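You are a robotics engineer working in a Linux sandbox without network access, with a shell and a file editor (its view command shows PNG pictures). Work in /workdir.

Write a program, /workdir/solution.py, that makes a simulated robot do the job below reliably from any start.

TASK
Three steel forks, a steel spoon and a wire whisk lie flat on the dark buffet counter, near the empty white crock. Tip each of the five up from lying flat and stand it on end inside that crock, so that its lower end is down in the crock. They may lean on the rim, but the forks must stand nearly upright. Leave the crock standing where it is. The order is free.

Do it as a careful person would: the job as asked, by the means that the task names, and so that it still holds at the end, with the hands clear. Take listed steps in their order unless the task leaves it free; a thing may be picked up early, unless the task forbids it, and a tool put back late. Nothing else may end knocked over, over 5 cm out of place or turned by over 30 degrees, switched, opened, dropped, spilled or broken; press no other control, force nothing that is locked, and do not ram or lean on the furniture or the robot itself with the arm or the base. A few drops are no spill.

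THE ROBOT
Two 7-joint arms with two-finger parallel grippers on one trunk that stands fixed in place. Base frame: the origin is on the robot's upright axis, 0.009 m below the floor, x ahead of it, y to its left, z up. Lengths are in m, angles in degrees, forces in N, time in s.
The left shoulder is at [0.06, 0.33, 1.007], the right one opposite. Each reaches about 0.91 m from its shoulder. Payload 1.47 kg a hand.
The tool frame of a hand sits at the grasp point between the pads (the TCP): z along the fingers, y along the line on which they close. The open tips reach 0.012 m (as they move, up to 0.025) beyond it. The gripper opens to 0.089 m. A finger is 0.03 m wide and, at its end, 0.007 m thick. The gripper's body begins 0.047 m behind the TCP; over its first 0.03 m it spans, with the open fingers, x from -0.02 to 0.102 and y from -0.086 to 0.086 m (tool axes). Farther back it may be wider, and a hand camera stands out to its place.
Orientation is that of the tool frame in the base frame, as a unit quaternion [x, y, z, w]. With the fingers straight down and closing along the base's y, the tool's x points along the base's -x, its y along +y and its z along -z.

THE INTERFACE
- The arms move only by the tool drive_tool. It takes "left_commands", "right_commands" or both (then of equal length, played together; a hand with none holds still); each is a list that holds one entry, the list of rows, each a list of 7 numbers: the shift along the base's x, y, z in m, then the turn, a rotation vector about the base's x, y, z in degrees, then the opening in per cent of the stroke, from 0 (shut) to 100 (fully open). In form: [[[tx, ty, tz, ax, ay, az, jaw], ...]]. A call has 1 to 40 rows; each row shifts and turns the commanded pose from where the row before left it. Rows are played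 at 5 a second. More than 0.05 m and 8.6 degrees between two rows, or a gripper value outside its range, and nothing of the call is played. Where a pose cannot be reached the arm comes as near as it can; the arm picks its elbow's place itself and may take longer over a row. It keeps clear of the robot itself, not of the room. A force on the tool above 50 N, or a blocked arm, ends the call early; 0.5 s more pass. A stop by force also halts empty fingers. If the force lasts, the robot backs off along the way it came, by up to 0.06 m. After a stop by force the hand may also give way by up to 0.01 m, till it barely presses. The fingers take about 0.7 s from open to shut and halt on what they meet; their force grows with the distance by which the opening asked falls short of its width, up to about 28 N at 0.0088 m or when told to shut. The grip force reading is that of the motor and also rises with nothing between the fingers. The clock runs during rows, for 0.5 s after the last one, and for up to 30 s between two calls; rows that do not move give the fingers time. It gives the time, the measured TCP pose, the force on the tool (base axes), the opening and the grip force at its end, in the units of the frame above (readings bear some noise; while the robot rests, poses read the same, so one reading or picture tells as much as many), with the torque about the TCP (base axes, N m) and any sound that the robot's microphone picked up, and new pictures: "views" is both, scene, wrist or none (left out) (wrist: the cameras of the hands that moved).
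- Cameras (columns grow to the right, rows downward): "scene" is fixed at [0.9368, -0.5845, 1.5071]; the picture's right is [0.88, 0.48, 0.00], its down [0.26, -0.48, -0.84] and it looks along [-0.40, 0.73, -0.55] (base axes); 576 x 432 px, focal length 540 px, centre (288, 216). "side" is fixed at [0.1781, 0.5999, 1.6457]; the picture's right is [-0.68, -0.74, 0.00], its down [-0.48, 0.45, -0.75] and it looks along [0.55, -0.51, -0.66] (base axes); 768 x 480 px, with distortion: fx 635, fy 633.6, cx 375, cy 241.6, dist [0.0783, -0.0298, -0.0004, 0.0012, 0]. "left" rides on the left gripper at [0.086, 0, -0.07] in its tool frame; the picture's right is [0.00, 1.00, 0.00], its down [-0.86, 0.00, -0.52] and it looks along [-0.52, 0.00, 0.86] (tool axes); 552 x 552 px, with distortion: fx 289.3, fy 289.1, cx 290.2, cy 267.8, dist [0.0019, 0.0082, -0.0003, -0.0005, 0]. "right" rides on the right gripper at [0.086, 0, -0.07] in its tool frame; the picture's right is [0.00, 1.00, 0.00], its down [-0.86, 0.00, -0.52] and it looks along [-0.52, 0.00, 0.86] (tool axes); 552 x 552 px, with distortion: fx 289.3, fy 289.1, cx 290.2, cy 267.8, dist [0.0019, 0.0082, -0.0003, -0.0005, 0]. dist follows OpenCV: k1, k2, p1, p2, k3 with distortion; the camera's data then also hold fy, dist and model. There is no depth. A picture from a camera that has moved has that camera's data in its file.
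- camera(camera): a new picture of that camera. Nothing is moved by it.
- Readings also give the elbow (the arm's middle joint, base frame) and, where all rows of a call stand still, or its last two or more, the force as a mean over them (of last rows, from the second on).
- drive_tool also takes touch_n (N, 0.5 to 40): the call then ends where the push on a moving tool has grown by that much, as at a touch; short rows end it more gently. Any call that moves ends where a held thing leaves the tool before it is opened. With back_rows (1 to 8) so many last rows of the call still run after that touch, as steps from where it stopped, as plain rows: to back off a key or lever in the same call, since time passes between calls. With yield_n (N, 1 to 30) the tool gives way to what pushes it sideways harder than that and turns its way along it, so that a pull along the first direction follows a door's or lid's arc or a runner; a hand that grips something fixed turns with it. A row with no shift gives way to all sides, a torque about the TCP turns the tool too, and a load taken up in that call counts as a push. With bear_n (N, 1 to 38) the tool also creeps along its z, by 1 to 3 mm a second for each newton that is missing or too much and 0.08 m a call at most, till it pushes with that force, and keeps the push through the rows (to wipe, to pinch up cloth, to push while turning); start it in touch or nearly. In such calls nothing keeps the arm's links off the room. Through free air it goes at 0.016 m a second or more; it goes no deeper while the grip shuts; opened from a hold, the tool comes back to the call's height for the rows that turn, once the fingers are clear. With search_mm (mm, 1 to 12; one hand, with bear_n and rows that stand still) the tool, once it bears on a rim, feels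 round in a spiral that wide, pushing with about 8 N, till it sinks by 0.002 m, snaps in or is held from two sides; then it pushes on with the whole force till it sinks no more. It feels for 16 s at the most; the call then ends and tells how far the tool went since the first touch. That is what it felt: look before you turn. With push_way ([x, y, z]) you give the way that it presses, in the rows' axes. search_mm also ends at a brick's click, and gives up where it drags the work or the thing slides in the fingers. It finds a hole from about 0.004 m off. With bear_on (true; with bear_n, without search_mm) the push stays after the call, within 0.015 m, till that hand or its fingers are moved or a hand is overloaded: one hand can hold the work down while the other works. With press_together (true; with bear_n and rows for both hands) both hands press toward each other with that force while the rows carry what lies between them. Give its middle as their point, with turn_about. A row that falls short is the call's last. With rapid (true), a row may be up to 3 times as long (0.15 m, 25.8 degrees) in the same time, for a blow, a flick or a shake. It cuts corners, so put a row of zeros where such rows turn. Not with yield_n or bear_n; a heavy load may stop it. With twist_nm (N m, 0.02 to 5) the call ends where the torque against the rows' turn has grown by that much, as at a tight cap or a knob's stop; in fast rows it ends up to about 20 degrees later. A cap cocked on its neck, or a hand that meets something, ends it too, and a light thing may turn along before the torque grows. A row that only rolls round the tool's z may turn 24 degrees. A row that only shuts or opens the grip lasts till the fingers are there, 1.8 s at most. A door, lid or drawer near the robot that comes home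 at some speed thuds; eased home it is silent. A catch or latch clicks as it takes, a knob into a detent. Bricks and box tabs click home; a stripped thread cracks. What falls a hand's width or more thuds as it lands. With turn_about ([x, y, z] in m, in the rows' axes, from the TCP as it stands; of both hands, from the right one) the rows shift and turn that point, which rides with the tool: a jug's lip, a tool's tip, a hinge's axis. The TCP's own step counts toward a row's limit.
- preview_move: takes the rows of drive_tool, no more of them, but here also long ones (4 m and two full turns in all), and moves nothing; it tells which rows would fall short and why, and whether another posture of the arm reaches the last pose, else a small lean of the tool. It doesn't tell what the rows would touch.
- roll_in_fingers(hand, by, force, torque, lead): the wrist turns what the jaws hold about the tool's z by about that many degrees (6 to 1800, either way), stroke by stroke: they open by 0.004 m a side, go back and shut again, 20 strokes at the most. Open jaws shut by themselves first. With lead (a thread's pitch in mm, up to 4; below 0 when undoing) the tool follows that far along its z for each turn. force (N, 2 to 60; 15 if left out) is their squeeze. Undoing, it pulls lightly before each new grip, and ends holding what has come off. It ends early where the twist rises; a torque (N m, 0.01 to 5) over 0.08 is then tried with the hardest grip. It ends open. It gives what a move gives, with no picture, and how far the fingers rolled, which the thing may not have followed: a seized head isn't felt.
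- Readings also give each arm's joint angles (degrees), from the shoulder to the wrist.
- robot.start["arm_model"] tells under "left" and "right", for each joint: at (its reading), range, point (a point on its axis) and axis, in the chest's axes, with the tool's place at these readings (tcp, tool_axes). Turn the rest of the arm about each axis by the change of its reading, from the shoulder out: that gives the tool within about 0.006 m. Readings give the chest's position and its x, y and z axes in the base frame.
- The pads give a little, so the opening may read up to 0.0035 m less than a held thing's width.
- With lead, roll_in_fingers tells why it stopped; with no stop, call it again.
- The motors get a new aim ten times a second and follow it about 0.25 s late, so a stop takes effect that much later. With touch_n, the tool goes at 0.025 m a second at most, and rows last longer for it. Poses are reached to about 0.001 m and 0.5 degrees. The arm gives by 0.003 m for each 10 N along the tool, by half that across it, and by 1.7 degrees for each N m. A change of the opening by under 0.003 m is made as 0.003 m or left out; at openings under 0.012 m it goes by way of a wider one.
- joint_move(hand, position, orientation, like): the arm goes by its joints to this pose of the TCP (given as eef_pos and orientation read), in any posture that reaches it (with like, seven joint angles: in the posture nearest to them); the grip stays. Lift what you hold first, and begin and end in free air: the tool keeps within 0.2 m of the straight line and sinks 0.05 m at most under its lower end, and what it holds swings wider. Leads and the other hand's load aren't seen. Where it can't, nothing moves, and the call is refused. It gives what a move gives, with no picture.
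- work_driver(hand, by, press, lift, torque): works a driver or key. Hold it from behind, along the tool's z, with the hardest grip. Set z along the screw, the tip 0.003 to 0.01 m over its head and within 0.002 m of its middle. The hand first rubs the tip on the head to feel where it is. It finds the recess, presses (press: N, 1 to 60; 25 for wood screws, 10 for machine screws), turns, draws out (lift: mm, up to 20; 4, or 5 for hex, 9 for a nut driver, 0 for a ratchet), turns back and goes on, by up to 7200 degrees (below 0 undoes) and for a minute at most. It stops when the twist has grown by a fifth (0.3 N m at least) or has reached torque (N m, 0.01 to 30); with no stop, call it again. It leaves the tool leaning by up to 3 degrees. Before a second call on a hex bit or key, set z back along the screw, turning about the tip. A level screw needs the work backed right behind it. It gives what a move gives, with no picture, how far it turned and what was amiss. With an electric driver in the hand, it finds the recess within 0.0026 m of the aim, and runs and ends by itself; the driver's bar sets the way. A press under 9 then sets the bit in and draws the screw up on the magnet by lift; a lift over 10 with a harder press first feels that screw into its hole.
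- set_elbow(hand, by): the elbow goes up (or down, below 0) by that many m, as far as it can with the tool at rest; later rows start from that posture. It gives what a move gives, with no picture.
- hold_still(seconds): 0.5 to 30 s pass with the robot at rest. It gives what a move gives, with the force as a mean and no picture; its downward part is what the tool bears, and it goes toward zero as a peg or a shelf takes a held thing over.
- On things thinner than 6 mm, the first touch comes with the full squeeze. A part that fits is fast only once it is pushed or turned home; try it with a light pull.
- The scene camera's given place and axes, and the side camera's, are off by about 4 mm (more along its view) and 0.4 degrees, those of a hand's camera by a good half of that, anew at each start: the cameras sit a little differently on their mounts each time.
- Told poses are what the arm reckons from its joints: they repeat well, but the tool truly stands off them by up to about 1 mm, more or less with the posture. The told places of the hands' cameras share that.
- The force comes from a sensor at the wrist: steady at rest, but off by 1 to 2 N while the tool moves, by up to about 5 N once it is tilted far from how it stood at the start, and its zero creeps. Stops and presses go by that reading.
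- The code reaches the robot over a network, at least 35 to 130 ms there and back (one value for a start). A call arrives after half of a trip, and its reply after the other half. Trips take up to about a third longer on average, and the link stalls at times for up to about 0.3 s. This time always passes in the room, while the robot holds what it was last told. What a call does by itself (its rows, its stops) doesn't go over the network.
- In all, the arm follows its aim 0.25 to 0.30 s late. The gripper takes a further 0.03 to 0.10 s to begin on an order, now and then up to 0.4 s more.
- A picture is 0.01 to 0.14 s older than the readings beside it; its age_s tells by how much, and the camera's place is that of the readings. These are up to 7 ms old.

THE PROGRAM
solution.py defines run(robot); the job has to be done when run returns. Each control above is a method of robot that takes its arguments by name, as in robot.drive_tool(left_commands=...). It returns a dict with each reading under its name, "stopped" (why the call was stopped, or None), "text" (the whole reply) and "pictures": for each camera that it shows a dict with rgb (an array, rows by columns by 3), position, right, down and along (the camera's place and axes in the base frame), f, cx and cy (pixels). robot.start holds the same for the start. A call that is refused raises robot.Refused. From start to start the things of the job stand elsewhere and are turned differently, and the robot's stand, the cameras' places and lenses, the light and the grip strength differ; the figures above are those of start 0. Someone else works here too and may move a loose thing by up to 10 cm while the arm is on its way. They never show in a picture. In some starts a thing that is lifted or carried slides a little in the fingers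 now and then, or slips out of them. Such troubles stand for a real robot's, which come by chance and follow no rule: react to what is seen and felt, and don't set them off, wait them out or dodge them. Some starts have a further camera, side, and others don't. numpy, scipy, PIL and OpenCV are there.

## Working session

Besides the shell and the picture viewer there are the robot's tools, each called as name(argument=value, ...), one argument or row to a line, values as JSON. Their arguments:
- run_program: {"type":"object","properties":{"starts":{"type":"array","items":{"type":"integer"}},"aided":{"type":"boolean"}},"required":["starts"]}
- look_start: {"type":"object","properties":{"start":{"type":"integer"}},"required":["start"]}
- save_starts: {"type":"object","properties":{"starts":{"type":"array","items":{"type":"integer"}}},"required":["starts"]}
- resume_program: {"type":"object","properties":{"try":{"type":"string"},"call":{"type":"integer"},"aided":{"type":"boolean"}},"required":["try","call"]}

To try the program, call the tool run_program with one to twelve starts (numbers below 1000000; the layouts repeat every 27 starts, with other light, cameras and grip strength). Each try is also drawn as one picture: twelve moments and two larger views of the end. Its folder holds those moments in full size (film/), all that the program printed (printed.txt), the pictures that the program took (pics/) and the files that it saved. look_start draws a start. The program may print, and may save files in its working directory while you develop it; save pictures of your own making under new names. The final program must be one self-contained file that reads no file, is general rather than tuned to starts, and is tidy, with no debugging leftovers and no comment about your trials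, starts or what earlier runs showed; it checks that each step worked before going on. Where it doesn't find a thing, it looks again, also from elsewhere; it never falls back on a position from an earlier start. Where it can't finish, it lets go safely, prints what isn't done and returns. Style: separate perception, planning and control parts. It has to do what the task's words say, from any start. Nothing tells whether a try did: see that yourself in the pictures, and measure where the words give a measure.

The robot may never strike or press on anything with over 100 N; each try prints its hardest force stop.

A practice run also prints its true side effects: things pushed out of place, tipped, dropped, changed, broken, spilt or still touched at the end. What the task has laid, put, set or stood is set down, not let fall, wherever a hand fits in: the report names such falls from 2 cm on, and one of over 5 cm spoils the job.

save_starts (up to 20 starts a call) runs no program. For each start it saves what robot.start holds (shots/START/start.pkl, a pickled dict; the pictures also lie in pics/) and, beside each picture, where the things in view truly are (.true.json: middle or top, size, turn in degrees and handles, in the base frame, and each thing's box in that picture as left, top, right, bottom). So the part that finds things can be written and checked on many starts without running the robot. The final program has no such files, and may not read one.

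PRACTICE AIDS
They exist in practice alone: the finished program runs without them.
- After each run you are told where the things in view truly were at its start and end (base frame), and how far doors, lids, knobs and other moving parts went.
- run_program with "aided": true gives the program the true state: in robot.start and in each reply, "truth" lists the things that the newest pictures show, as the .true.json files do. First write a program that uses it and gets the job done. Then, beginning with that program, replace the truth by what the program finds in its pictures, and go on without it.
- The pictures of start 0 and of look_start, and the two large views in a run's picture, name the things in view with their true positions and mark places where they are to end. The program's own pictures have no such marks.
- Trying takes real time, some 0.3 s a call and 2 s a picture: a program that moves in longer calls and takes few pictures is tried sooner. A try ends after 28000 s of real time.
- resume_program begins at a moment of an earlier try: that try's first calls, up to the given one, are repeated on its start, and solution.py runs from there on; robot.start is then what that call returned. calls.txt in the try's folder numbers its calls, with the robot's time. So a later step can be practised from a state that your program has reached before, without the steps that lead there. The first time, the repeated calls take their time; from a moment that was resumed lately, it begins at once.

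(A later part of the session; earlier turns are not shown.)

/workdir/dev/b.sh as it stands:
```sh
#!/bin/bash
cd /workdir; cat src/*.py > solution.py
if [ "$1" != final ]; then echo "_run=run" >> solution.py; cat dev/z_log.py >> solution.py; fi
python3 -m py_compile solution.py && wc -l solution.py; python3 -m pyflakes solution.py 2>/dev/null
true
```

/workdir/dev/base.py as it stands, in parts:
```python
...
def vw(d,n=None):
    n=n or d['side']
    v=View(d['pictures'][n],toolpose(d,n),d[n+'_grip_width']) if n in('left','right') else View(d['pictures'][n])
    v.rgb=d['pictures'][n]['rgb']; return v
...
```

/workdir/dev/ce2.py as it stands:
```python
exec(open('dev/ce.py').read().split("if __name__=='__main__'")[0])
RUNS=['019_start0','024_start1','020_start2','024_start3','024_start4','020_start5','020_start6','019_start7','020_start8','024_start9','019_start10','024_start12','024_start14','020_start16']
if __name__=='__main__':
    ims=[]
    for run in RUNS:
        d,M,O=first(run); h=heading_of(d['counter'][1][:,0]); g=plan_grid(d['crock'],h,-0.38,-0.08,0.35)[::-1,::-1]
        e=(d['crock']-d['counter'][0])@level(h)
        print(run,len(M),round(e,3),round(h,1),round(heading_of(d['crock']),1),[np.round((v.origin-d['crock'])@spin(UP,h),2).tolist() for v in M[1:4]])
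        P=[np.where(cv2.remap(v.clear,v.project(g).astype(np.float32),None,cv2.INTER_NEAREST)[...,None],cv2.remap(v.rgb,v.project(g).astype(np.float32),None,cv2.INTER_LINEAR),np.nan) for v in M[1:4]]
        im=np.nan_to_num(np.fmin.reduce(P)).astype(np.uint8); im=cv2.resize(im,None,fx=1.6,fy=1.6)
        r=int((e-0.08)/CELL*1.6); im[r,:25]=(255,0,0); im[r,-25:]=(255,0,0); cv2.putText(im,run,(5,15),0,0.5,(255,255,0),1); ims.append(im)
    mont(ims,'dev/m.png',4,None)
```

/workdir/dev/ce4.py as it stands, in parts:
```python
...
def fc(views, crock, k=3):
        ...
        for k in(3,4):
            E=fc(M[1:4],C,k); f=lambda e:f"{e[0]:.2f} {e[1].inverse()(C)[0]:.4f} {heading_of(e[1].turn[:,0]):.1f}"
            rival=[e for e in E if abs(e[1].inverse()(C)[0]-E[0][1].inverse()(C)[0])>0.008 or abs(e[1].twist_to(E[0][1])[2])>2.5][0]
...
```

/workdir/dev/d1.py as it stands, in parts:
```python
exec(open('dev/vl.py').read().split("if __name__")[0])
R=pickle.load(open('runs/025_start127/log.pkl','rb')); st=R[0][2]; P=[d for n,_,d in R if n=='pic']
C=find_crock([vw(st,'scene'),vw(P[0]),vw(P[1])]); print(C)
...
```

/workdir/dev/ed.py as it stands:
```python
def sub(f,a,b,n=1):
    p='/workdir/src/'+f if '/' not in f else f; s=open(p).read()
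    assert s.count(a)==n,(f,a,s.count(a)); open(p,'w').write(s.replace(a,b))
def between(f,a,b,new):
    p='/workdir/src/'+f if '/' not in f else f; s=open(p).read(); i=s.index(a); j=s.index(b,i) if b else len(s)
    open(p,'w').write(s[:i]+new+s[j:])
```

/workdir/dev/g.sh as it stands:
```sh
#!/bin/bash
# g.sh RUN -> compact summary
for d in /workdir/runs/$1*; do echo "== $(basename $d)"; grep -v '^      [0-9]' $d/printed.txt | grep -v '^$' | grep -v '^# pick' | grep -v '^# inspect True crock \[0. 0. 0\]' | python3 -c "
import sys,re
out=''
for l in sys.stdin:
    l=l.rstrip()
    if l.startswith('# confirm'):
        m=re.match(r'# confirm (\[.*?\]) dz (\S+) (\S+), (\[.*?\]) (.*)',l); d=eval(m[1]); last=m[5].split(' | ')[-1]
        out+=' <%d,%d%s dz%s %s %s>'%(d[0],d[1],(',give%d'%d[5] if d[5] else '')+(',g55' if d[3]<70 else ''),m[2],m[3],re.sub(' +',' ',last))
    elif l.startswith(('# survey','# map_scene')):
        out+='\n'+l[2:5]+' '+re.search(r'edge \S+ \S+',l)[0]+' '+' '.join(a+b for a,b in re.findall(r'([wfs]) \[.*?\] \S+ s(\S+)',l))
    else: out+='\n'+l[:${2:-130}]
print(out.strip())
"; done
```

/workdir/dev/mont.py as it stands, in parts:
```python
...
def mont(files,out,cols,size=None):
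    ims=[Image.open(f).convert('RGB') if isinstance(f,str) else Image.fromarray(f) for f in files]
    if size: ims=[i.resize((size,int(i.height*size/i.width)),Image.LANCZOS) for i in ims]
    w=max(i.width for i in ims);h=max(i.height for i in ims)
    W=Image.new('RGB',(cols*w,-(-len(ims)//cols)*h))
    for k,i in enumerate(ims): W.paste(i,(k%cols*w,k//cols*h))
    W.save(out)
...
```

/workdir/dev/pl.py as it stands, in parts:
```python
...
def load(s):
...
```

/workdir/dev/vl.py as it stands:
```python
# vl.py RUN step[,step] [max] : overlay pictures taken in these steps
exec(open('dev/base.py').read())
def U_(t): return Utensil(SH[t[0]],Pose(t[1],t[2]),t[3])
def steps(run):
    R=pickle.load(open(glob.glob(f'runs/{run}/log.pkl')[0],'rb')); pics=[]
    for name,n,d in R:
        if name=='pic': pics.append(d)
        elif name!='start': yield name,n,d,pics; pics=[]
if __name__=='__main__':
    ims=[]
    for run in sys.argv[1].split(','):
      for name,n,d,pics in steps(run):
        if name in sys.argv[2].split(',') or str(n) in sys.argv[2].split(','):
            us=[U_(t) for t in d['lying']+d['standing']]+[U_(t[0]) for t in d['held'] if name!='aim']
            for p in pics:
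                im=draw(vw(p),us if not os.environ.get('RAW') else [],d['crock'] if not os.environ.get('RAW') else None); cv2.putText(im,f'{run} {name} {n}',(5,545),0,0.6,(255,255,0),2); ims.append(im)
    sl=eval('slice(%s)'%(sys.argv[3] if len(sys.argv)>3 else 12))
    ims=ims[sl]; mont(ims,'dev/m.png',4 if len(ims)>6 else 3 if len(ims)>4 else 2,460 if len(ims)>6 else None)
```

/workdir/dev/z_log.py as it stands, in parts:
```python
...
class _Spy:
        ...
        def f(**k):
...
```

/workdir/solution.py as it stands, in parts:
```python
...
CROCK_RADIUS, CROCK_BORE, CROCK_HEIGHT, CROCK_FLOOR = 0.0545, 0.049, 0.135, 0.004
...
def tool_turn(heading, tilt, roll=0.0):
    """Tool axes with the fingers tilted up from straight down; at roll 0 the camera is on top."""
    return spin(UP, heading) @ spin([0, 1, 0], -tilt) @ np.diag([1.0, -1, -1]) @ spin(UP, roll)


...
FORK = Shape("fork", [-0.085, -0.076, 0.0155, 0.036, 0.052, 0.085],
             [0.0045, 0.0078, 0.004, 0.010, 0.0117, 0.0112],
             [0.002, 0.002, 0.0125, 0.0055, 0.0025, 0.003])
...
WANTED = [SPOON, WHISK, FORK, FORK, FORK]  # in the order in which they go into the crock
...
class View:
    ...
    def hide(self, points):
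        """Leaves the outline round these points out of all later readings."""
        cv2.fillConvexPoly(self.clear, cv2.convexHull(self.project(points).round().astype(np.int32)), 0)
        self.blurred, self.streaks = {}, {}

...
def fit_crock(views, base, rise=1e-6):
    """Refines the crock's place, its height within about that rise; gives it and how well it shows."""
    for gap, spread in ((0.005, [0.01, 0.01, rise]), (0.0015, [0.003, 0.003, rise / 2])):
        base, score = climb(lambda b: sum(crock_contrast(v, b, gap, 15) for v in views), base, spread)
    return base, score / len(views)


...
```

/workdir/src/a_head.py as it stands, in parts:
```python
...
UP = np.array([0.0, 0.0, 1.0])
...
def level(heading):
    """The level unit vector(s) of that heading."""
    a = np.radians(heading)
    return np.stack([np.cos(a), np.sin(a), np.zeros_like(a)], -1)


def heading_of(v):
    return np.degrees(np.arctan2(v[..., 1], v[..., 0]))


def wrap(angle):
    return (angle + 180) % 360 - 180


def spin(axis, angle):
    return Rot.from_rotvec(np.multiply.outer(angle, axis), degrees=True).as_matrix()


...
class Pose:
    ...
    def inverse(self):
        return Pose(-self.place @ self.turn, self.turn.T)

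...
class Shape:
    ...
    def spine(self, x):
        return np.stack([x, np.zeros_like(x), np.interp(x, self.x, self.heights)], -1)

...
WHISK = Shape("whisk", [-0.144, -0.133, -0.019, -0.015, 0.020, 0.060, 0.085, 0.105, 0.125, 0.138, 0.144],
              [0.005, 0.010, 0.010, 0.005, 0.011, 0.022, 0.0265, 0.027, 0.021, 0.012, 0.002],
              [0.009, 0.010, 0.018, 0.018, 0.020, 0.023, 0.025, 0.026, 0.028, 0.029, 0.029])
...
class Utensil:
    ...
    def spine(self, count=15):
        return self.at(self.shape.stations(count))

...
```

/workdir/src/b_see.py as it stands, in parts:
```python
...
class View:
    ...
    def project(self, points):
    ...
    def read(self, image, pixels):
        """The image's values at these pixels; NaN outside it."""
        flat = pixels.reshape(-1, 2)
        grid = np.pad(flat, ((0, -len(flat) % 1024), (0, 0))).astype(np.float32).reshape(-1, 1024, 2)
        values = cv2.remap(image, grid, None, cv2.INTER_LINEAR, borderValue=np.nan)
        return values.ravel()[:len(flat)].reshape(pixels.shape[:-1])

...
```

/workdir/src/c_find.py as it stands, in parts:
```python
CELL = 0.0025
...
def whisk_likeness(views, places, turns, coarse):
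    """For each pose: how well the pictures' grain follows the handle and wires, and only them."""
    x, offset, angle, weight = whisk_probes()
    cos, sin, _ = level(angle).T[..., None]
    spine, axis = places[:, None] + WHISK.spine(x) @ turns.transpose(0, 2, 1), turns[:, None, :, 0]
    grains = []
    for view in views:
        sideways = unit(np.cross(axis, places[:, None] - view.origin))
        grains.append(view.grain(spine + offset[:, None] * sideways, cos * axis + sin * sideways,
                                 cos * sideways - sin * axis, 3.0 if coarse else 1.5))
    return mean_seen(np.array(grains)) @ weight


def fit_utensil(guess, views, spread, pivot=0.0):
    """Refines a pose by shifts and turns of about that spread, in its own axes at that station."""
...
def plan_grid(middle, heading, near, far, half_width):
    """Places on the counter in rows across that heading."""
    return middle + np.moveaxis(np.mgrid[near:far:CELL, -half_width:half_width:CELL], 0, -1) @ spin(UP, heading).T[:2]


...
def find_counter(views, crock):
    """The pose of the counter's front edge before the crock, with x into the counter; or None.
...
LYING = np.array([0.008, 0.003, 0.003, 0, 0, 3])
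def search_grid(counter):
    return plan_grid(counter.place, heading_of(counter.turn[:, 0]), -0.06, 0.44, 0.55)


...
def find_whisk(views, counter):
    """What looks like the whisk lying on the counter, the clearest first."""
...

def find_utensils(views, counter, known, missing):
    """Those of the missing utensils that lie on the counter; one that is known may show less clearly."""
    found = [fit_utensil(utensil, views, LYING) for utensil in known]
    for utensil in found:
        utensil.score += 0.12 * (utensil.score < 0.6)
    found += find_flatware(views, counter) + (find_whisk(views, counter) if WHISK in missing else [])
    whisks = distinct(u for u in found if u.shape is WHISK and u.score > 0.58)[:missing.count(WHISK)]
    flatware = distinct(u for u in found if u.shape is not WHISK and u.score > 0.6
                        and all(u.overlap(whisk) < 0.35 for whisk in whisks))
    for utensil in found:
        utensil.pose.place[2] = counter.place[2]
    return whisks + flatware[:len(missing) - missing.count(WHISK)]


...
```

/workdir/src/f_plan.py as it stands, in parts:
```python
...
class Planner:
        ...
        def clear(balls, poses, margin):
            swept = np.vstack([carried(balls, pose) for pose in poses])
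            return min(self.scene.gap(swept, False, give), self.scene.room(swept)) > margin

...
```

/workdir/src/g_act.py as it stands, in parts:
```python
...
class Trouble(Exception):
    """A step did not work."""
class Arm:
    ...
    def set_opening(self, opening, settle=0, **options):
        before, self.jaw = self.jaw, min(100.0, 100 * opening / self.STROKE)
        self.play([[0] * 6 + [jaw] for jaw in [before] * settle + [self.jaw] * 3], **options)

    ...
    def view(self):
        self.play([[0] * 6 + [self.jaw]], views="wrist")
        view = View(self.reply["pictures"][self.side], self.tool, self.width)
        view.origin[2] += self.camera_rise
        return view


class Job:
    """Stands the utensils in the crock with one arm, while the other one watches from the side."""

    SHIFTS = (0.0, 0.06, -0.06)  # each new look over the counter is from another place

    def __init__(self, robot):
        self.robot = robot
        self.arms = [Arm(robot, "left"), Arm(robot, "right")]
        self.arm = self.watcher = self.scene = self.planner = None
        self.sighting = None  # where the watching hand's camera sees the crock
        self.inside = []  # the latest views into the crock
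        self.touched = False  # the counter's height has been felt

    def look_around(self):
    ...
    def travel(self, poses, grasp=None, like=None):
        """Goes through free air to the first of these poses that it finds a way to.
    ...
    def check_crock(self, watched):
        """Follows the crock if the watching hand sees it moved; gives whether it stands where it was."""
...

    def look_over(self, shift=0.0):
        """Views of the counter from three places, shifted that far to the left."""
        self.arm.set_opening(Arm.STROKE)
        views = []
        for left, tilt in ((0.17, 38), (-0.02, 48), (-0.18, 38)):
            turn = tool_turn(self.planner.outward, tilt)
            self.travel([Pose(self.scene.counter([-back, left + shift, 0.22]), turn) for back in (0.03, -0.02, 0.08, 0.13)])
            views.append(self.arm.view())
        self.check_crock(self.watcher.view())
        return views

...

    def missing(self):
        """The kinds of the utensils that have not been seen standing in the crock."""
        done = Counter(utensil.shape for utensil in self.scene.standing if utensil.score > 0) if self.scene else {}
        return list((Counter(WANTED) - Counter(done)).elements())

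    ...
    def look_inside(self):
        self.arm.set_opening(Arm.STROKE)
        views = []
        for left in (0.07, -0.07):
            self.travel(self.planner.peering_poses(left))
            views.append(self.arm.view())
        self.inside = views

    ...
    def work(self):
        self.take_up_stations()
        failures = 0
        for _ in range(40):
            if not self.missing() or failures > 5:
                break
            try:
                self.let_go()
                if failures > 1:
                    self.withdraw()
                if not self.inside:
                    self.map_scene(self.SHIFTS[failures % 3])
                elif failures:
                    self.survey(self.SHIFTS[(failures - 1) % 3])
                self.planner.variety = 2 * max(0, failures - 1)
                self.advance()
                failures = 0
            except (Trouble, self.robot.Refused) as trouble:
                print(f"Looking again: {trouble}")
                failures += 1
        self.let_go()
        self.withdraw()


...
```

```bash
cd /workdir && export OMP_NUM_THREADS=1 OPENBLAS_NUM_THREADS=1; grep -n "^Looking again: stopped" -B14 -A8 runs/026_start134/printed.txt | cut -c1-200; echo; grep -n "^Looking again: stopped" -B10 -A3 runs/026_start129/printed.txt | cut -c1-200; python3 dev/vl.py 026_start134 survey 4,8
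```

```text
96-# confirm [-45, -40, 12, 75, 0, 0] dz -3 0.91, [0 0 0] s[ 1  0 -2] t82
97-      78 drive l {} t 163.4 [0.6879, 0.4425, 0.9395] F [-0.1, 0.0, 0.3] w 0.0887 q [-24, 36, 20, 73, -12, 73, 42]  
98-      79 drive l {'views': 'wrist'} t 164.3 [0.6879, 0.4421, 0.9393] F [-0.3, -0.2, 0.3] w 0.0887 q [-24, 36, 20, 73, -12, 73, 42]  
99-      80 drive l {} t 166.0 [0.688, 0.4421, 0.9394] F [0.0, -0.1, 0.0] w 0.062 q [-24, 37, 20, 72, -12, 74, 42]  
100-      81 drive l {'touch_n': 3} t 169.3 [0.6806, 0.4376, 0.8791] F [0.0, -0.2, 0.6] w 0.062 q [-24, 37, 19, 82, -13, 63, 43]  
101-      82 drive l {} t 171.0 [0.6806, 0.4375, 0.8793] F [-0.1, -0.1, 0.5] w 0.0412 q [-24, 37, 19, 82, -13, 63, 43]  
102-      0      > wh [0.655, 0.413, 0.876] y45 t0
103-      83 drive l {} t 172.2 [0.6804, 0.4375, 0.8831] F [-0.4, 0.0, -0.3] w 0.0412 q [-24, 37, 19, 82, -13, 64, 43]  
104-      0      > wh [0.655, 0.413, 0.878] y45 t1
105-# pick w [0.653, 0.408, 0.85] 46 s0.91 aim 1.04 st 0.040 w 0.0412 [-2 -4  2] t1
106-      85 drive l {} t 176.4 [0.6731, 0.4041, 1.0376] F [-3.4, 2.5, -0.3] w 0.0412 q [-20, 16, -4, 126, -52, -42, 32]  
107-      0      > wh [0.668, 0.406, 1.002] y-14 t74
108-      87 drive l {} t 178.2 [0.7211, 0.335, 1.114] F [-3.5, 2.8, 0.3] w 0.0 q [-9, 13, -1, 120, -33, -36, 21]  stopped in row 6 (left hand): the held thing left the tool; the commanded pose is now
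109-      0      > wh [0.874, 0.308, 0.879] y-15 t71
110:Looking again: stopped in row 6 (left hand): the held thing left the tool; the commanded pose is now the measured one
111-      88 drive l {} t 180.2 [0.7213, 0.3347, 1.1138] F [-3.2, 2.5, 0.5] w 0.0887 q [-9, 14, -2, 120, -33, -36, 20]  
112-      0      > wh [0.874, 0.307, 0.879] y-15 t72
113-      89 joint l {} t 182.0 [0.6236, 0.3574, 1.0852] F [-1.4, 2.1, 1.3] w 0.0887 q [-4, -10, -2, 138, -18, -4, 7] [-4, 0, 4, 0, 5, 0, -4] 
114-      90 joint l {} t 183.5 [0.5337, 0.3575, 1.0701] F [-1.4, 0.7, 0.7] w 0.0887 q [5, -26, -10, 140, 11, 29, -24]  
115-      91 drive l {'views': 'wrist'} t 184.4 [0.5344, 0.3576, 1.0699] F [-1.5, 0.8, 0.9] w 0.0887 q [5, -25, -10, 140, 11, 29, -24]  
116-      92 joint l {} t 186.2 [0.5335, 0.1677, 1.0695] F [-2.3, 1.4, 0.5] w 0.0887 q [4, -23, 15, 145, -9, 10, 18]  
117-      93 drive l {'views': 'wrist'} t 187.0 [0.5336, 0.1678, 1.0694] F [-2.2, 1.3, 0.6] w 0.0887 q [4, -23, 15, 145, -9, 10, 18]  
118-      94 joint l {} t 189.4 [0.5335, 0.0088, 1.0697] F [-1.4, 0.6, 1.0] w 0.0887 q [33, -4, 5, 119, -29, 35, 47]  

292-      215 drive l {} t 434.0 [0.6613, 0.4051, 0.9434] F [-0.3, -0.2, -0.3] w 0.0883 q [4, 52, -18, 43, 4, 103, 150]  
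293-      216 drive l {'views': 'wrist'} t 434.8 [0.6613, 0.4053, 0.9434] F [-0.1, -0.1, -0.3] w 0.0883 q [4, 52, -18, 43, 4, 103, 150]  
294-      217 drive l {} t 436.4 [0.6613, 0.4053, 0.9434] F [-0.2, 0.0, -0.2] w 0.0616 q [4, 52, -18, 43, 4, 103, 150]  
295-      218 drive l {'touch_n': 3} t 439.6 [0.6679, 0.4032, 0.8845] F [-0.5, -0.1, -0.4] w 0.0616 q [4, 54, -18, 50, 5, 95, 152]  
296-      219 drive l {} t 441.1 [0.6679, 0.4032, 0.8847] F [-0.4, -0.1, -0.2] w 0.0416 q [4, 54, -18, 50, 5, 95, 152]  
297-      220 drive l {} t 442.3 [0.6677, 0.4032, 0.8882] F [-0.2, 0.2, -0.8] w 0.0416 q [4, 54, -18, 50, 5, 96, 152]  
298-      0      > wh [0.698, 0.393, 0.884] y160 t1
299-# pick w [0.702, 0.391, 0.855] 160 s0.78 aim 0.88 st 0.040 w 0.0416 [ 5 -2  2] t1
300-      222 drive l {} t 446.6 [0.6791, 0.2924, 0.9499] F [-0.2, -0.4, 0.1] w 0.0 q [-15, 39, 11, 70, 26, 82, 55]  stopped in row 16 (left hand): the held thing left the tool; the commanded pose is 
301-      0      > wh [0.712, 0.279, 0.877] y83 t77
302:Looking again: stopped in row 16 (left hand): the held thing left the tool; the commanded pose is now the measured one
303-      223 joint l {} t 448.8 [0.5258, 0.3209, 1.1684] F [-0.2, 0.5, -0.4] w 0.0 q [-6, -22, 3, 115, 10, 60, 16]  
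304-      0      > wh [0.709, 0.279, 0.878] y83 t72
305-      224 joint l {} t 450.1 [0.45, 0.3299, 1.2768] F [-0.4, 0.6, -0.2] w 0.0 q [0, -43, 0, 122, 0, 55, 0]  
```

View /workdir/dev/m.png

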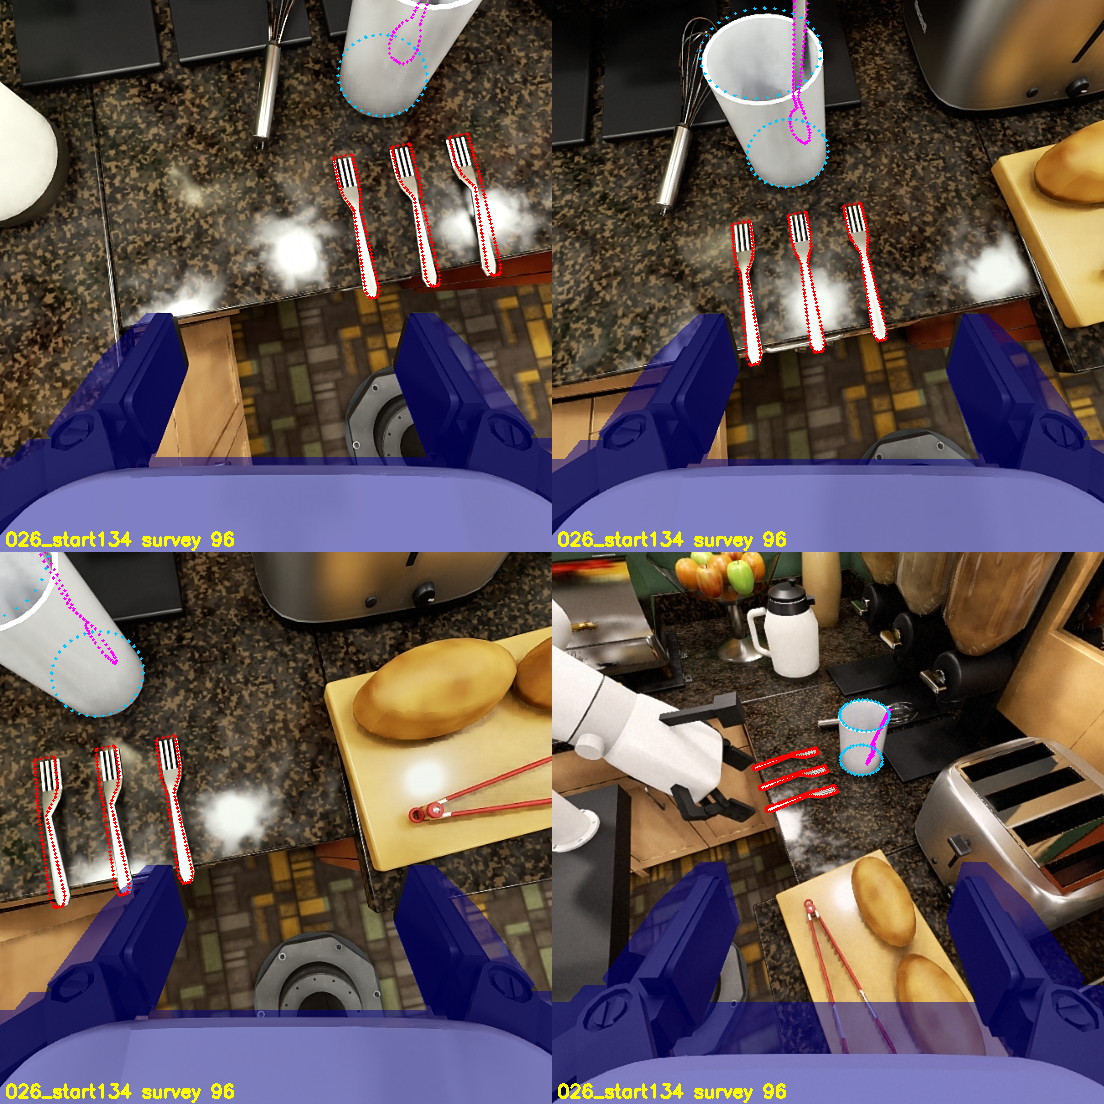

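```bash
cd /workdir && export OMP_NUM_THREADS=1 OPENBLAS_NUM_THREADS=1; cat > dev/fw.py <<'EOF'
# how the whisk finder does on all logged surveys
exec(open('dev/vl.py').read().split("if __name__")[0])
def surveys(pattern):
    for run in sorted(glob.glob('runs/'+pattern)):
        run=run[5:]; last=None
        for name,n,d,P in steps(run):
            for p in P:
                for t in p.get('truth',[]):
                    if t['name']=='whisk': last=t
            if name in('survey','map_scene') and len(P)>=4:
                side='left' if d['crock'][1]>0 else 'right'
                M=[p for p in P if p['side']==side]; M=M[1:4] if name=='map_scene' else M[-3:]
                if len(M)==3: yield run,n,d,M,last
def tw(t,C):
    return Utensil(WHISK,Pose(np.append((np.array(t['handles'][0])+0.079*level(t['yaw']))[:2],C[2]),spin(UP,t['yaw'])))
if __name__=='__main__':
  for pat in sys.argv[1:]:
    for run,n,d,M,t in surveys(pat):
        V=[vw(p) for p in M]; C=d['crock']; K=Pose(*d['counter'])
        if os.environ.get('HIDE'):
            for v in V: v.hide_crock(C)
        F=find_whisk(V,K); lies=t is not None and t['centre'][2]<C[2]+0.05
        if lies:
            T=tw(t,C); good=[u for u in F if np.linalg.norm(u.spine()-T.spine(),axis=1).max()<0.03]
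        else: good=[]
        print(run,n,(f"at {np.round(100*K.inverse()(T.pose.place)[:2]).astype(int)} {wrap(t['yaw']-heading_of(K.turn[:,0])):.0f} fit {fit_utensil(T,V,LYING).score:.2f} found {good[0].score if good else 0:.2f}" if lies else 'gone'),'false %.2f'%max([u.score for u in F if u not in good]+[0]),flush=True)
EOF
python3 dev/fw.py '026_start129' '026_start134'; RAW=1 python3 dev/vl.py 026_start129 map_scene 3,5
```

```text
026_start129 19 at [12 28] 164 fit 0.52 found 0.52 false 0.45
026_start129 154 at [12 28] 164 fit 0.54 found 0.55 false 0.48
026_start129 203 at [12 28] 164 fit 0.56 found 0.56 false 0.46
026_start129 213 at [12 28] 164 fit 0.78 found 0.78 false 0.47
026_start129 232 at [12 16] 87 fit 0.73 found 0.73 false 0.53
026_start134 20 at [ 9 22] 45 fit 0.88 found 0.82 false 0.45
026_start134 35 at [ 9 22] 45 fit 0.91 found 0.91 false 0.46
026_start134 96 at [31 13] -15 fit 0.50 found 0.42 false 0.46
026_start134 231 at [31 13] -15 fit 0.51 found 0.00 false 0.49
026_start134 240 at [31 13] -15 fit 0.60 found 0.00 false 0.42
026_start134 249 at [31 13] -15 fit 0.46 found 0.00 false 0.51
026_start134 259 at [31 13] -15 fit 0.47 found 0.00 false 0.45
026_start134 268 at [31 13] -15 fit 0.58 found 0.00 false 0.44
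```

View /workdir/dev/m.png

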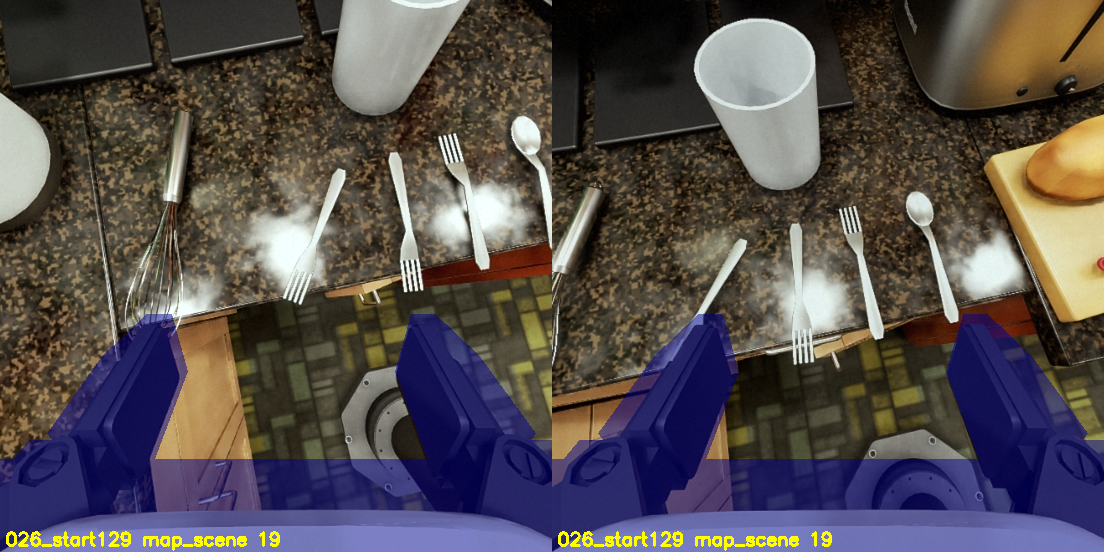

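```bash
cd /workdir && python3 - <<'EOF'
exec(open('/workdir/dev/ed.py').read())
between('g_act.py','    def look_over','    def missing','''    def look_over(self, attempt):
        """Views of the counter from along its edge; each attempt takes them from other places."""
        counter, (inland, shift) = self.scene.counter, ((-0.07, 0.0), (-0.03, -0.07), (0.04, 0.02))[attempt % 3]
        self.arm.set_opening(Arm.STROKE)
        views = []
        for left in (0.26, 0.12, -0.02, -0.16):
            self.travel([Pose(counter([inland + farther, left + shift, 0.22]), tool_turn(heading, 46))
                         for farther in (0, 0.04, -0.04, 0.08)
                         for heading in (heading_of(counter.turn[:, 0]), self.planner.outward)])
            views.append(self.arm.view())
        self.check_crock(self.watcher.view())
        return views

    def map_scene(self, attempt):
        """Finds the crock closely, the counter's edge and the utensils, and looks into the empty crock."""
        scene, views = self.scene, self.look_over(attempt)
        scene.crock, _ = fit_crock(views, scene.crock, 0.01)
        counter = find_counter(views, scene.crock)
        if counter is None:
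            raise Trouble("the counter's edge was not found")
        scene.counter, scene.lying = counter, find_utensils(views, counter, scene.crock, [], WANTED)
        self.look_inside()

    def survey(self, attempt):
        """Finds anew what lies on the counter; that may be a utensil that did not stay in the crock."""
        scene, views = self.scene, self.look_over(attempt)
        scene.lying = find_utensils(views, scene.counter, scene.crock, scene.lying, self.missing())
        if len(scene.lying + scene.standing) > len(WANTED):
            scene.standing = [utensil for utensil in scene.standing if utensil.score > 0]

''')
sub('g_act.py','''    SHIFTS = (0.0, 0.06, -0.06)  # each new look over the counter is from another place

''','')
sub('g_act.py','self.map_scene(self.SHIFTS[failures % 3])','self.map_scene(failures)')
sub('g_act.py','self.survey(self.SHIFTS[(failures - 1) % 3])','self.survey(failures - 1)')
sub('c_find.py','-0.06, 0.44, 0.55)','-0.06, 0.52, 0.58)')
sub('c_find.py','def find_utensils(views, counter, known, missing):','def find_utensils(views, counter, crock, known, missing):')
sub('c_find.py','''    found = [fit_utensil(utensil, views, LYING) for utensil in known]
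''','''    for view in views:
        view.hide(np.vstack([crock + CROCK_RADIUS * level(np.arange(0, 360, 15)) + z * UP for z in (0.03, CROCK_HEIGHT)]))
    found = [fit_utensil(utensil, views, LYING) for utensil in known]
''')
EOF
dev/b.sh; cp solution.py /tmp/sol.py; cat >> solution.py <<'EOF'
WANTED[:]=[WHISK,FORK,FORK,FORK]
_adv=Job.advance
def _a(self):
    if WHISK not in self.missing(): raise RuntimeError('enough')
    _adv(self)
Job.advance=_a
_st=Job.look_around
def _la(self):
    self.robot.start['pictures']=self.robot.r.camera(camera='scene')['pictures']; self.arms[0].set_opening(1); return _st(self)
Job.look_around=_la
EOF
grep -n "resume\|arm_model" dev/*.py dev/*.sh | head; sed -n 85,90p runs/026_start134/calls.txt | cut -c1-150
```

```text
1421 solution.py
dev/kin.py:7:        model = start["arm_model"][side]
85 176.4 s drive_tool
86 176.6 s preview_move
87 178.2 s drive_tool
88 180.2 s drive_tool
89 182.0 s joint_move
90 183.5 s joint_move
```

```bash
cd /workdir && dev/b.sh; grep -n "^# pick w" -A14 runs/026_start133/printed.txt | cut -c1-210
```

```text
1421 solution.py
89:# pick w [0.678, 0.383, 0.851] -164 s0.81 aim 0.64 st -0.036 w 0.0208 [3 2 2] t7
90-      71 drive l {} t 129.7 [0.6714, 0.3716, 1.0053] F [-0.1, -0.3, -0.5] w 0.0208 q [28, 7, -29, 118, -59, 24, -98]  
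91-      0      > wh [0.68, 0.382, 1.028] y36 t87
92-      0      > wh [0.68, 0.382, 1.028] y35 t86
93-      73 drive l {} t 132.8 [0.7831, 0.2423, 1.1245] F [-0.2, -0.1, -0.9] w 0.0208 q [31, 29, -23, 72, -30, 50, -119]  
94-      0      > wh [0.792, 0.253, 1.147] y30 t87
95-      74 drive r {'views': 'wrist'} t 133.6 [0.5946, -0.2338, 1.267] F [0.0, 0.1, -0.2] w 0.0888 q [-11, 2, -2, 89, 65, 86, -89]  
96-      0      > wh [0.792, 0.253, 1.148] y30 t87
97-# inspect True crock [0. 0. 0] score 0.00 shift [-0. -0. -0] turn [0. 0. 0] err [ 1 -4 -3] t87
98-      75 drive l {'touch_n': 2} t 139.6 [0.7881, 0.2456, 0.9927] F [-0.4, -0.2, 0.0] w 0.0208 q [31, 34, -24, 84, -32, 36, -111]  
99-      0      > wh [0.798, 0.257, 1.015] y36 t84
100-      76 drive l {'touch_n': 1.5} t 143.6 [0.7882, 0.2454, 0.9783] F [0.4, -0.4, 0.6] w 0.0208 q [31, 35, -25, 85, -32, 34, -110]  stopped in row 17 (left hand): the force on the tool changed by as much as 
101-      0      > wh [0.798, 0.257, 1.001] y36 t84
102-      77 drive l {} t 144.3 [0.7881, 0.2457, 0.9803] F [0.2, -0.4, -0.1] w 0.0208 q [31, 35, -25, 84, -32, 35, -110]  
103-      0      > wh [0.798, 0.257, 1.002] y35 t84
```

run_program(
  starts=[134,129,116],
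  aided=true,
)

```text
start 134: the program ran to its end; ended at 438 s after 221 calls; force stops 0; side effects: none; picture: runs/027_start134/film.png
truly, at the start (base frame, m): fork middle [0.631, 0.122, 0.855], turned 0.0 degrees; fork middle [0.631, 0.192, 0.855], turned 0.0 degrees; fork middle [0.631, 0.262, 0.855], turned 0.0 degrees; spoon middle [0.729, 0.049, 0.856], turned -161.0 degrees; cutlery crock middle [0.811, 0.192, 0.916], turned 0.0 degrees; whisk middle [0.655, 0.413, 0.875], turned 45.0 degrees
truly, at the end (base frame, m): fork middle [0.8, 0.232, 0.938], turned -74.0 degrees; fork middle [0.785, 0.162, 0.938], turned 39.0 degrees; fork middle [0.769, 0.199, 0.938], turned -13.0 degrees; spoon middle [0.836, 0.162, 0.937], turned 124.0 degrees; cutlery crock middle [0.811, 0.192, 0.916], turned 0.0 degrees; whisk middle [0.841, 0.222, 0.997], turned 29.0 degrees; serving tongs middle [0.592, -0.252, 0.892], turned -86.0 degrees; bread loaf middle [0.692, -0.346, 0.913], turned -87.0 degrees; bread loaf middle [0.691, -0.17, 0.913], turned -87.0 degrees; bread board middle [0.641, -0.258, 0.863], turned -86.0 degrees
truly, parts that move: milk jug lid turns from 0 (shut) to 85 (open) degrees: -0 at the start, -0 to -0 on the way, -0 at the end; cereal-side toaster cancel button slides from 0 (shut) to 2 (open) mm: -0 at the start, -0 to -0 on the way, -0 at the end; cereal-side toaster browning dial turns from 0 (shut) to 250 (open) degrees: 100 at the start, 100 to 100 on the way, 100 at the end; granola dispenser knob turns from 0 (shut) to 360 (open) degrees: -0 at the start, -0 to -0 on the way, -0 at the end; oat rings dispenser knob turns from 0 (shut) to 360 (open) degrees: -0 at the start, -0 to -0 on the way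, -0 at the end; cereal cabinet drawer slides from 0 (shut) to 400 (open) mm: 0 at the start, 0 to 0 on the way, 0 at the end; corn flakes dispenser knob turns from 0 (shut) to 360 (open) degrees: -0 at the start, -0 to -0 on the way, -0 at the end; cereal-side toaster lever slides from 0 (shut) to 76 (open) mm: -0 at the start, -0 to -0 on the way, -0 at the end

start 129: the program ran to its end; ended at 220 s after 122 calls; force stops 0; side effects: none; picture: runs/027_start129/film.png
truly, at the start (base frame, m): fork middle [0.631, 0.053, 0.861], turned -4.0 degrees; fork middle [0.628, 0.133, 0.861], turned 170.0 degrees; fork middle [0.64, 0.236, 0.861], turned 143.0 degrees; spoon middle [0.622, -0.036, 0.861], turned -4.0 degrees; cutlery crock middle [0.815, 0.11, 0.922], turned -4.0 degrees; whisk middle [0.698, 0.393, 0.881], turned 160.0 degrees
truly, at the end (base frame, m): fork middle [0.631, 0.053, 0.861], turned -4.0 degrees; fork middle [0.628, 0.133, 0.861], turned 170.0 degrees; fork middle [0.64, 0.236, 0.861], turned 143.0 degrees; spoon middle [0.622, -0.036, 0.861], turned -4.0 degrees; cutlery crock middle [0.815, 0.11, 0.922], turned -4.0 degrees; whisk middle [0.698, 0.393, 0.881], turned 160.0 degrees; serving tongs middle [0.565, -0.317, 0.898], turned -90.0 degrees; bread loaf middle [0.658, -0.418, 0.919], turned -91.0 degrees; bread loaf middle [0.67, -0.242, 0.919], turned -91.0 degrees; butter portion middle [0.878, -0.545, 1.201], turned -95.0 degrees; bread board middle [0.614, -0.327, 0.869], turned -90.0 degrees; peanut butter portion middle [0.876, -0.606, 1.202], turned -93.0 degrees
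truly, parts that move: milk jug lid turns from 0 (shut) to 85 (open) degrees: -0 at the start, -0 to -0 on the way, -0 at the end; cereal-side toaster cancel button slides from 0 (shut) to 2 (open) mm: -0 at the start, -0 to -0 on the way, -0 at the end; cereal-side toaster browning dial turns from 0 (shut) to 250 (open) degrees: 100 at the start, 100 to 100 on the way, 100 at the end; granola dispenser knob turns from 0 (shut) to 360 (open) degrees: -0 at the start, -0 to -0 on the way, -0 at the end; oat rings dispenser knob turns from 0 (shut) to 360 (open) degrees: -0 at the start, -0 to -0 on the way, -0 at the end; cereal cabinet drawer slides from 0 (shut) to 400 (open) mm: 0 at the start, 0 to 0 on the way, 0 at the end; corn flakes dispenser knob turns from 0 (shut) to 360 (open) degrees: -0 at the start, -0 to -0 on the way, -0 at the end; cereal-side toaster lever slides from 0 (shut) to 76 (open) mm: -0 at the start, -0 to -0 on the way, -0 at the end

start 116: the program ran to its end; ended at 420 s after 212 calls; force stops 0; side effects: none; picture: runs/027_start116/film.png
truly, at the start (base frame, m): fork middle [0.532, -0.383, 0.859], turned 125.0 degrees; fork middle [0.577, -0.313, 0.859], turned -47.0 degrees; fork middle [0.718, -0.312, 0.859], turned -44.0 degrees; spoon middle [0.517, -0.505, 0.859], turned -44.0 degrees; cutlery crock middle [0.701, -0.444, 0.92], turned -47.0 degrees; whisk middle [0.79, -0.217, 0.879], turned -73.0 degrees; bread loaf middle [0.355, -0.605, 0.916], turned -134.0 degrees; serving tongs middle [0.227, -0.589, 0.895], turned -133.0 degrees
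truly, at the end (base frame, m): fork middle [0.683, -0.405, 0.942], turned -61.0 degrees; fork middle [0.673, -0.474, 0.941], turned 5.0 degrees; fork middle [0.658, -0.437, 0.942], turned -18.0 degrees; spoon middle [0.724, -0.474, 0.939], turned 134.0 degrees; cutlery crock middle [0.701, -0.444, 0.92], turned -47.0 degrees; whisk middle [0.73, -0.409, 0.999], turned 40.0 degrees; apple middle [1.001, 0.134, 1.073], turned -72.0 degrees
truly, parts that move: chafing dish lid turns from 0 (shut) to 68 (open) degrees: -0 at the start, -0 to -0 on the way, -0 at the end; chafing dish heat dial turns from 0 (shut) to 120 (open) degrees: 0 at the start, 0 to 0 on the way, 0 at the end; milk jug lid turns from 0 (shut) to 85 (open) degrees: -0 at the start, -0 to -0 on the way, -0 at the end; cereal-side toaster cancel button slides from 0 (shut) to 2 (open) mm: -0 at the start, -0 to -0 on the way, -0 at the end; cereal-side toaster browning dial turns from 0 (shut) to 250 (open) degrees: 100 at the start, 100 to 100 on the way, 100 at the end; granola dispenser knob turns from 0 (shut) to 360 (open) degrees: -0 at the start, -0 to -0 on the way, -0 at the end; oat rings dispenser knob turns from 0 (shut) to 360 (open) degrees: -0 at the start, -0 to -0 on the way, -0 at the end; cereal cabinet drawer slides from 0 (shut) to 400 (open) mm: 0 at the start, 0 to 0 on the way, 0 at the end
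```

```bash
cd /workdir && export OMP_NUM_THREADS=1 OPENBLAS_NUM_THREADS=1; dev/g.sh 027; cat > dev/ce6.py <<'EOF'
exec(open('dev/ce4.py').read().split("if __name__=='__main__':\n")[0])
ims=[]
for run in sys.argv[1:]:
    R=pickle.load(open('runs/'+run+'/log.pkl','rb')); P0=[d for n,_,d in R if n=='pic']
    for i,(name,n,d,P) in enumerate(x for x in steps(run) if x[0] in('map_scene',)):
        if i>2: break
        side='left' if d['crock'][1]>0 else 'right'; V=[vw(p) for p in P if p['side']==side]; V=V[1:5] if i==0 else V[:4]; C=d['crock']
        E=fc(V,C,4); f=lambda e:f"{e[0]:.2f} {e[1].inverse()(C)[0]:.4f} {heading_of(e[1].turn[:,0]):.1f}"
        print(run,f(E[0]),'| afar',f(fc([vw(p) for p in P0[:2]],C,4)[0]),'| single',[f(fc([v],C,4)[0]) for v in V])
        K=Pose(*d['counter']); CELL=0.001; g=plan_grid(K.place,heading_of(K.turn[:,0]),-0.04,0.0401,0.3)[::-1,::-1]; CELL=0.0025
        for v in V[1:3]:
            im=cv2.remap(v.rgb*v.clear[...,None],v.project(g).astype(np.float32),None,cv2.INTER_CUBIC)
            im[40,np.arange(600)%60<12]=(255,0,0); cv2.putText(im,run,(5,15),0,0.5,(255,255,0),1); im[-2:]=255; ims.append(im)
mont(ims,'dev/m.png',2,None)
EOF
python3 dev/ce6.py 027_start129 027_start134 027_start116
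```

```text
== 027_start116
map edge 0.25 -47 w0.68 s0.87 f0.85 f0.82 f0.76 <-45,-40 dz3 0.9 s[-3 1 0] t80> <45,-40 dz-1 0.65 w[ -5 -12 -2] t92> <125,-50 dz3 0.59 f[-1 1 -1] t98> <181,-10 dz4 0.71 f[ 0 1 -1] t98> <-119,20 dz4 0.84 f[ 4 -1 0] t100>
All five stand in the crock
== 027_start129
map edge 0.245 -4 f0.85
Looking again: the fork is no longer where it was
sur edge 0.245 -4 f0.84
Looking again: the fork is no longer where it was
sur edge 0.245 -4 s0.76 f0.69
Looking again: the fingers did not come down on the counter
sur edge 0.245 -4 w0.60 f0.70
Looking again: the fingers came down on something
sur edge 0.245 -4 w0.58 f0.81
Looking again: the fingers came down on something
sur edge 0.245 -4 f0.78 s0.75 s0.68
Looking again: the fingers did not come down on the counter
Not done: a spoon is not known to stand in the crock
Not done: a whisk is not known to stand in the crock
Not done: a fork is not known to stand in the crock
Not done: a fork is not known to stand in the crock
Not done: a fork is not known to stand in the crock
== 027_start134
map edge 0.25 -0 w0.69 f0.91 f0.88 s0.82 f0.82 <-45,-40 dz-1 0.91 s[ 0 -1 -2] t82>
# inspect False crock [0. 0. 0] score 0.69 shift [ 0.  1. -0] turn [-0. -4. -0] err [-1  2 -3] t89 <45,0 dz-3 0.65 w[ -2 -10 0] t79> <125,-50 dz-4 0.71 f[-2 -2 -1] t101> <180,0,g55 dz-1 0.87 f[ 4 1 -1] t99> <-125,50 dz-0 0.81 f[ 0 0 -1] t100>
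All five stand in the crock
027_start129 0.56 0.2450 -4.3 | afar 0.34 0.2450 -4.3 | single ['0.33 0.2450 -4.3', '0.59 0.2450 -4.3', '0.66 0.2450 -3.6', '0.48 0.2450 -4.3']
027_start134 0.65 0.2500 -0.2 | afar 0.56 0.2475 -0.2 | single ['0.38 0.2450 0.5', '0.55 0.2475 -0.2', '0.65 0.2475 -0.2', '0.47 0.2475 -0.2']
027_start116 0.82 0.2500 -47.3 | afar 0.55 0.2450 -47.3 | single ['0.23 0.2425 -45.8', '0.70 0.2475 -46.6', '0.77 0.2475 -46.6', '0.57 0.2475 -47.3']
```

View /workdir/dev/m.png

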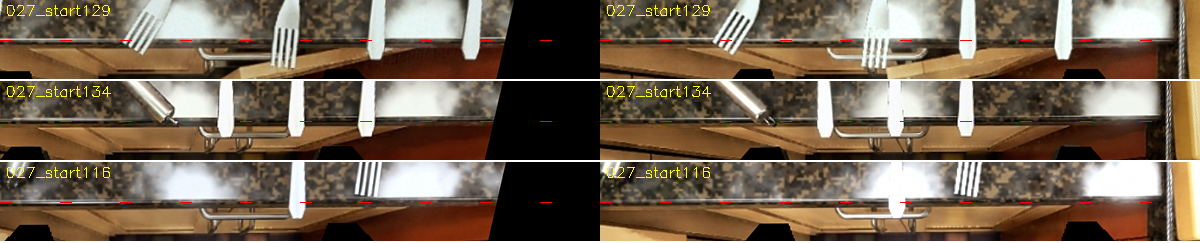

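```bash
cd /workdir && export OMP_NUM_THREADS=1 OPENBLAS_NUM_THREADS=1; grep "^# map" runs/027*/printed.txt runs/026_start129/printed.txt | cut -c1-100; python3 dev/vl.py 027_start129 map_scene 0,8
```

```text
runs/027_start116/printed.txt:# map_scene crock [ 0.6993 -0.4422  0.8529] edge 0.25 -47 w [0.782, -0
runs/027_start129/printed.txt:# map_scene crock [0.8154 0.1102 0.8333] edge 0.245 -4 f [0.629, 0.054
runs/027_start134/printed.txt:# map_scene crock [0.8146 0.1922 0.844 ] edge 0.25 -0 w [0.661, 0.415,
runs/026_start129/printed.txt:# map_scene crock [0.8151 0.1105 0.8562] edge 0.252 -4 f [0.63, 0.054,
```

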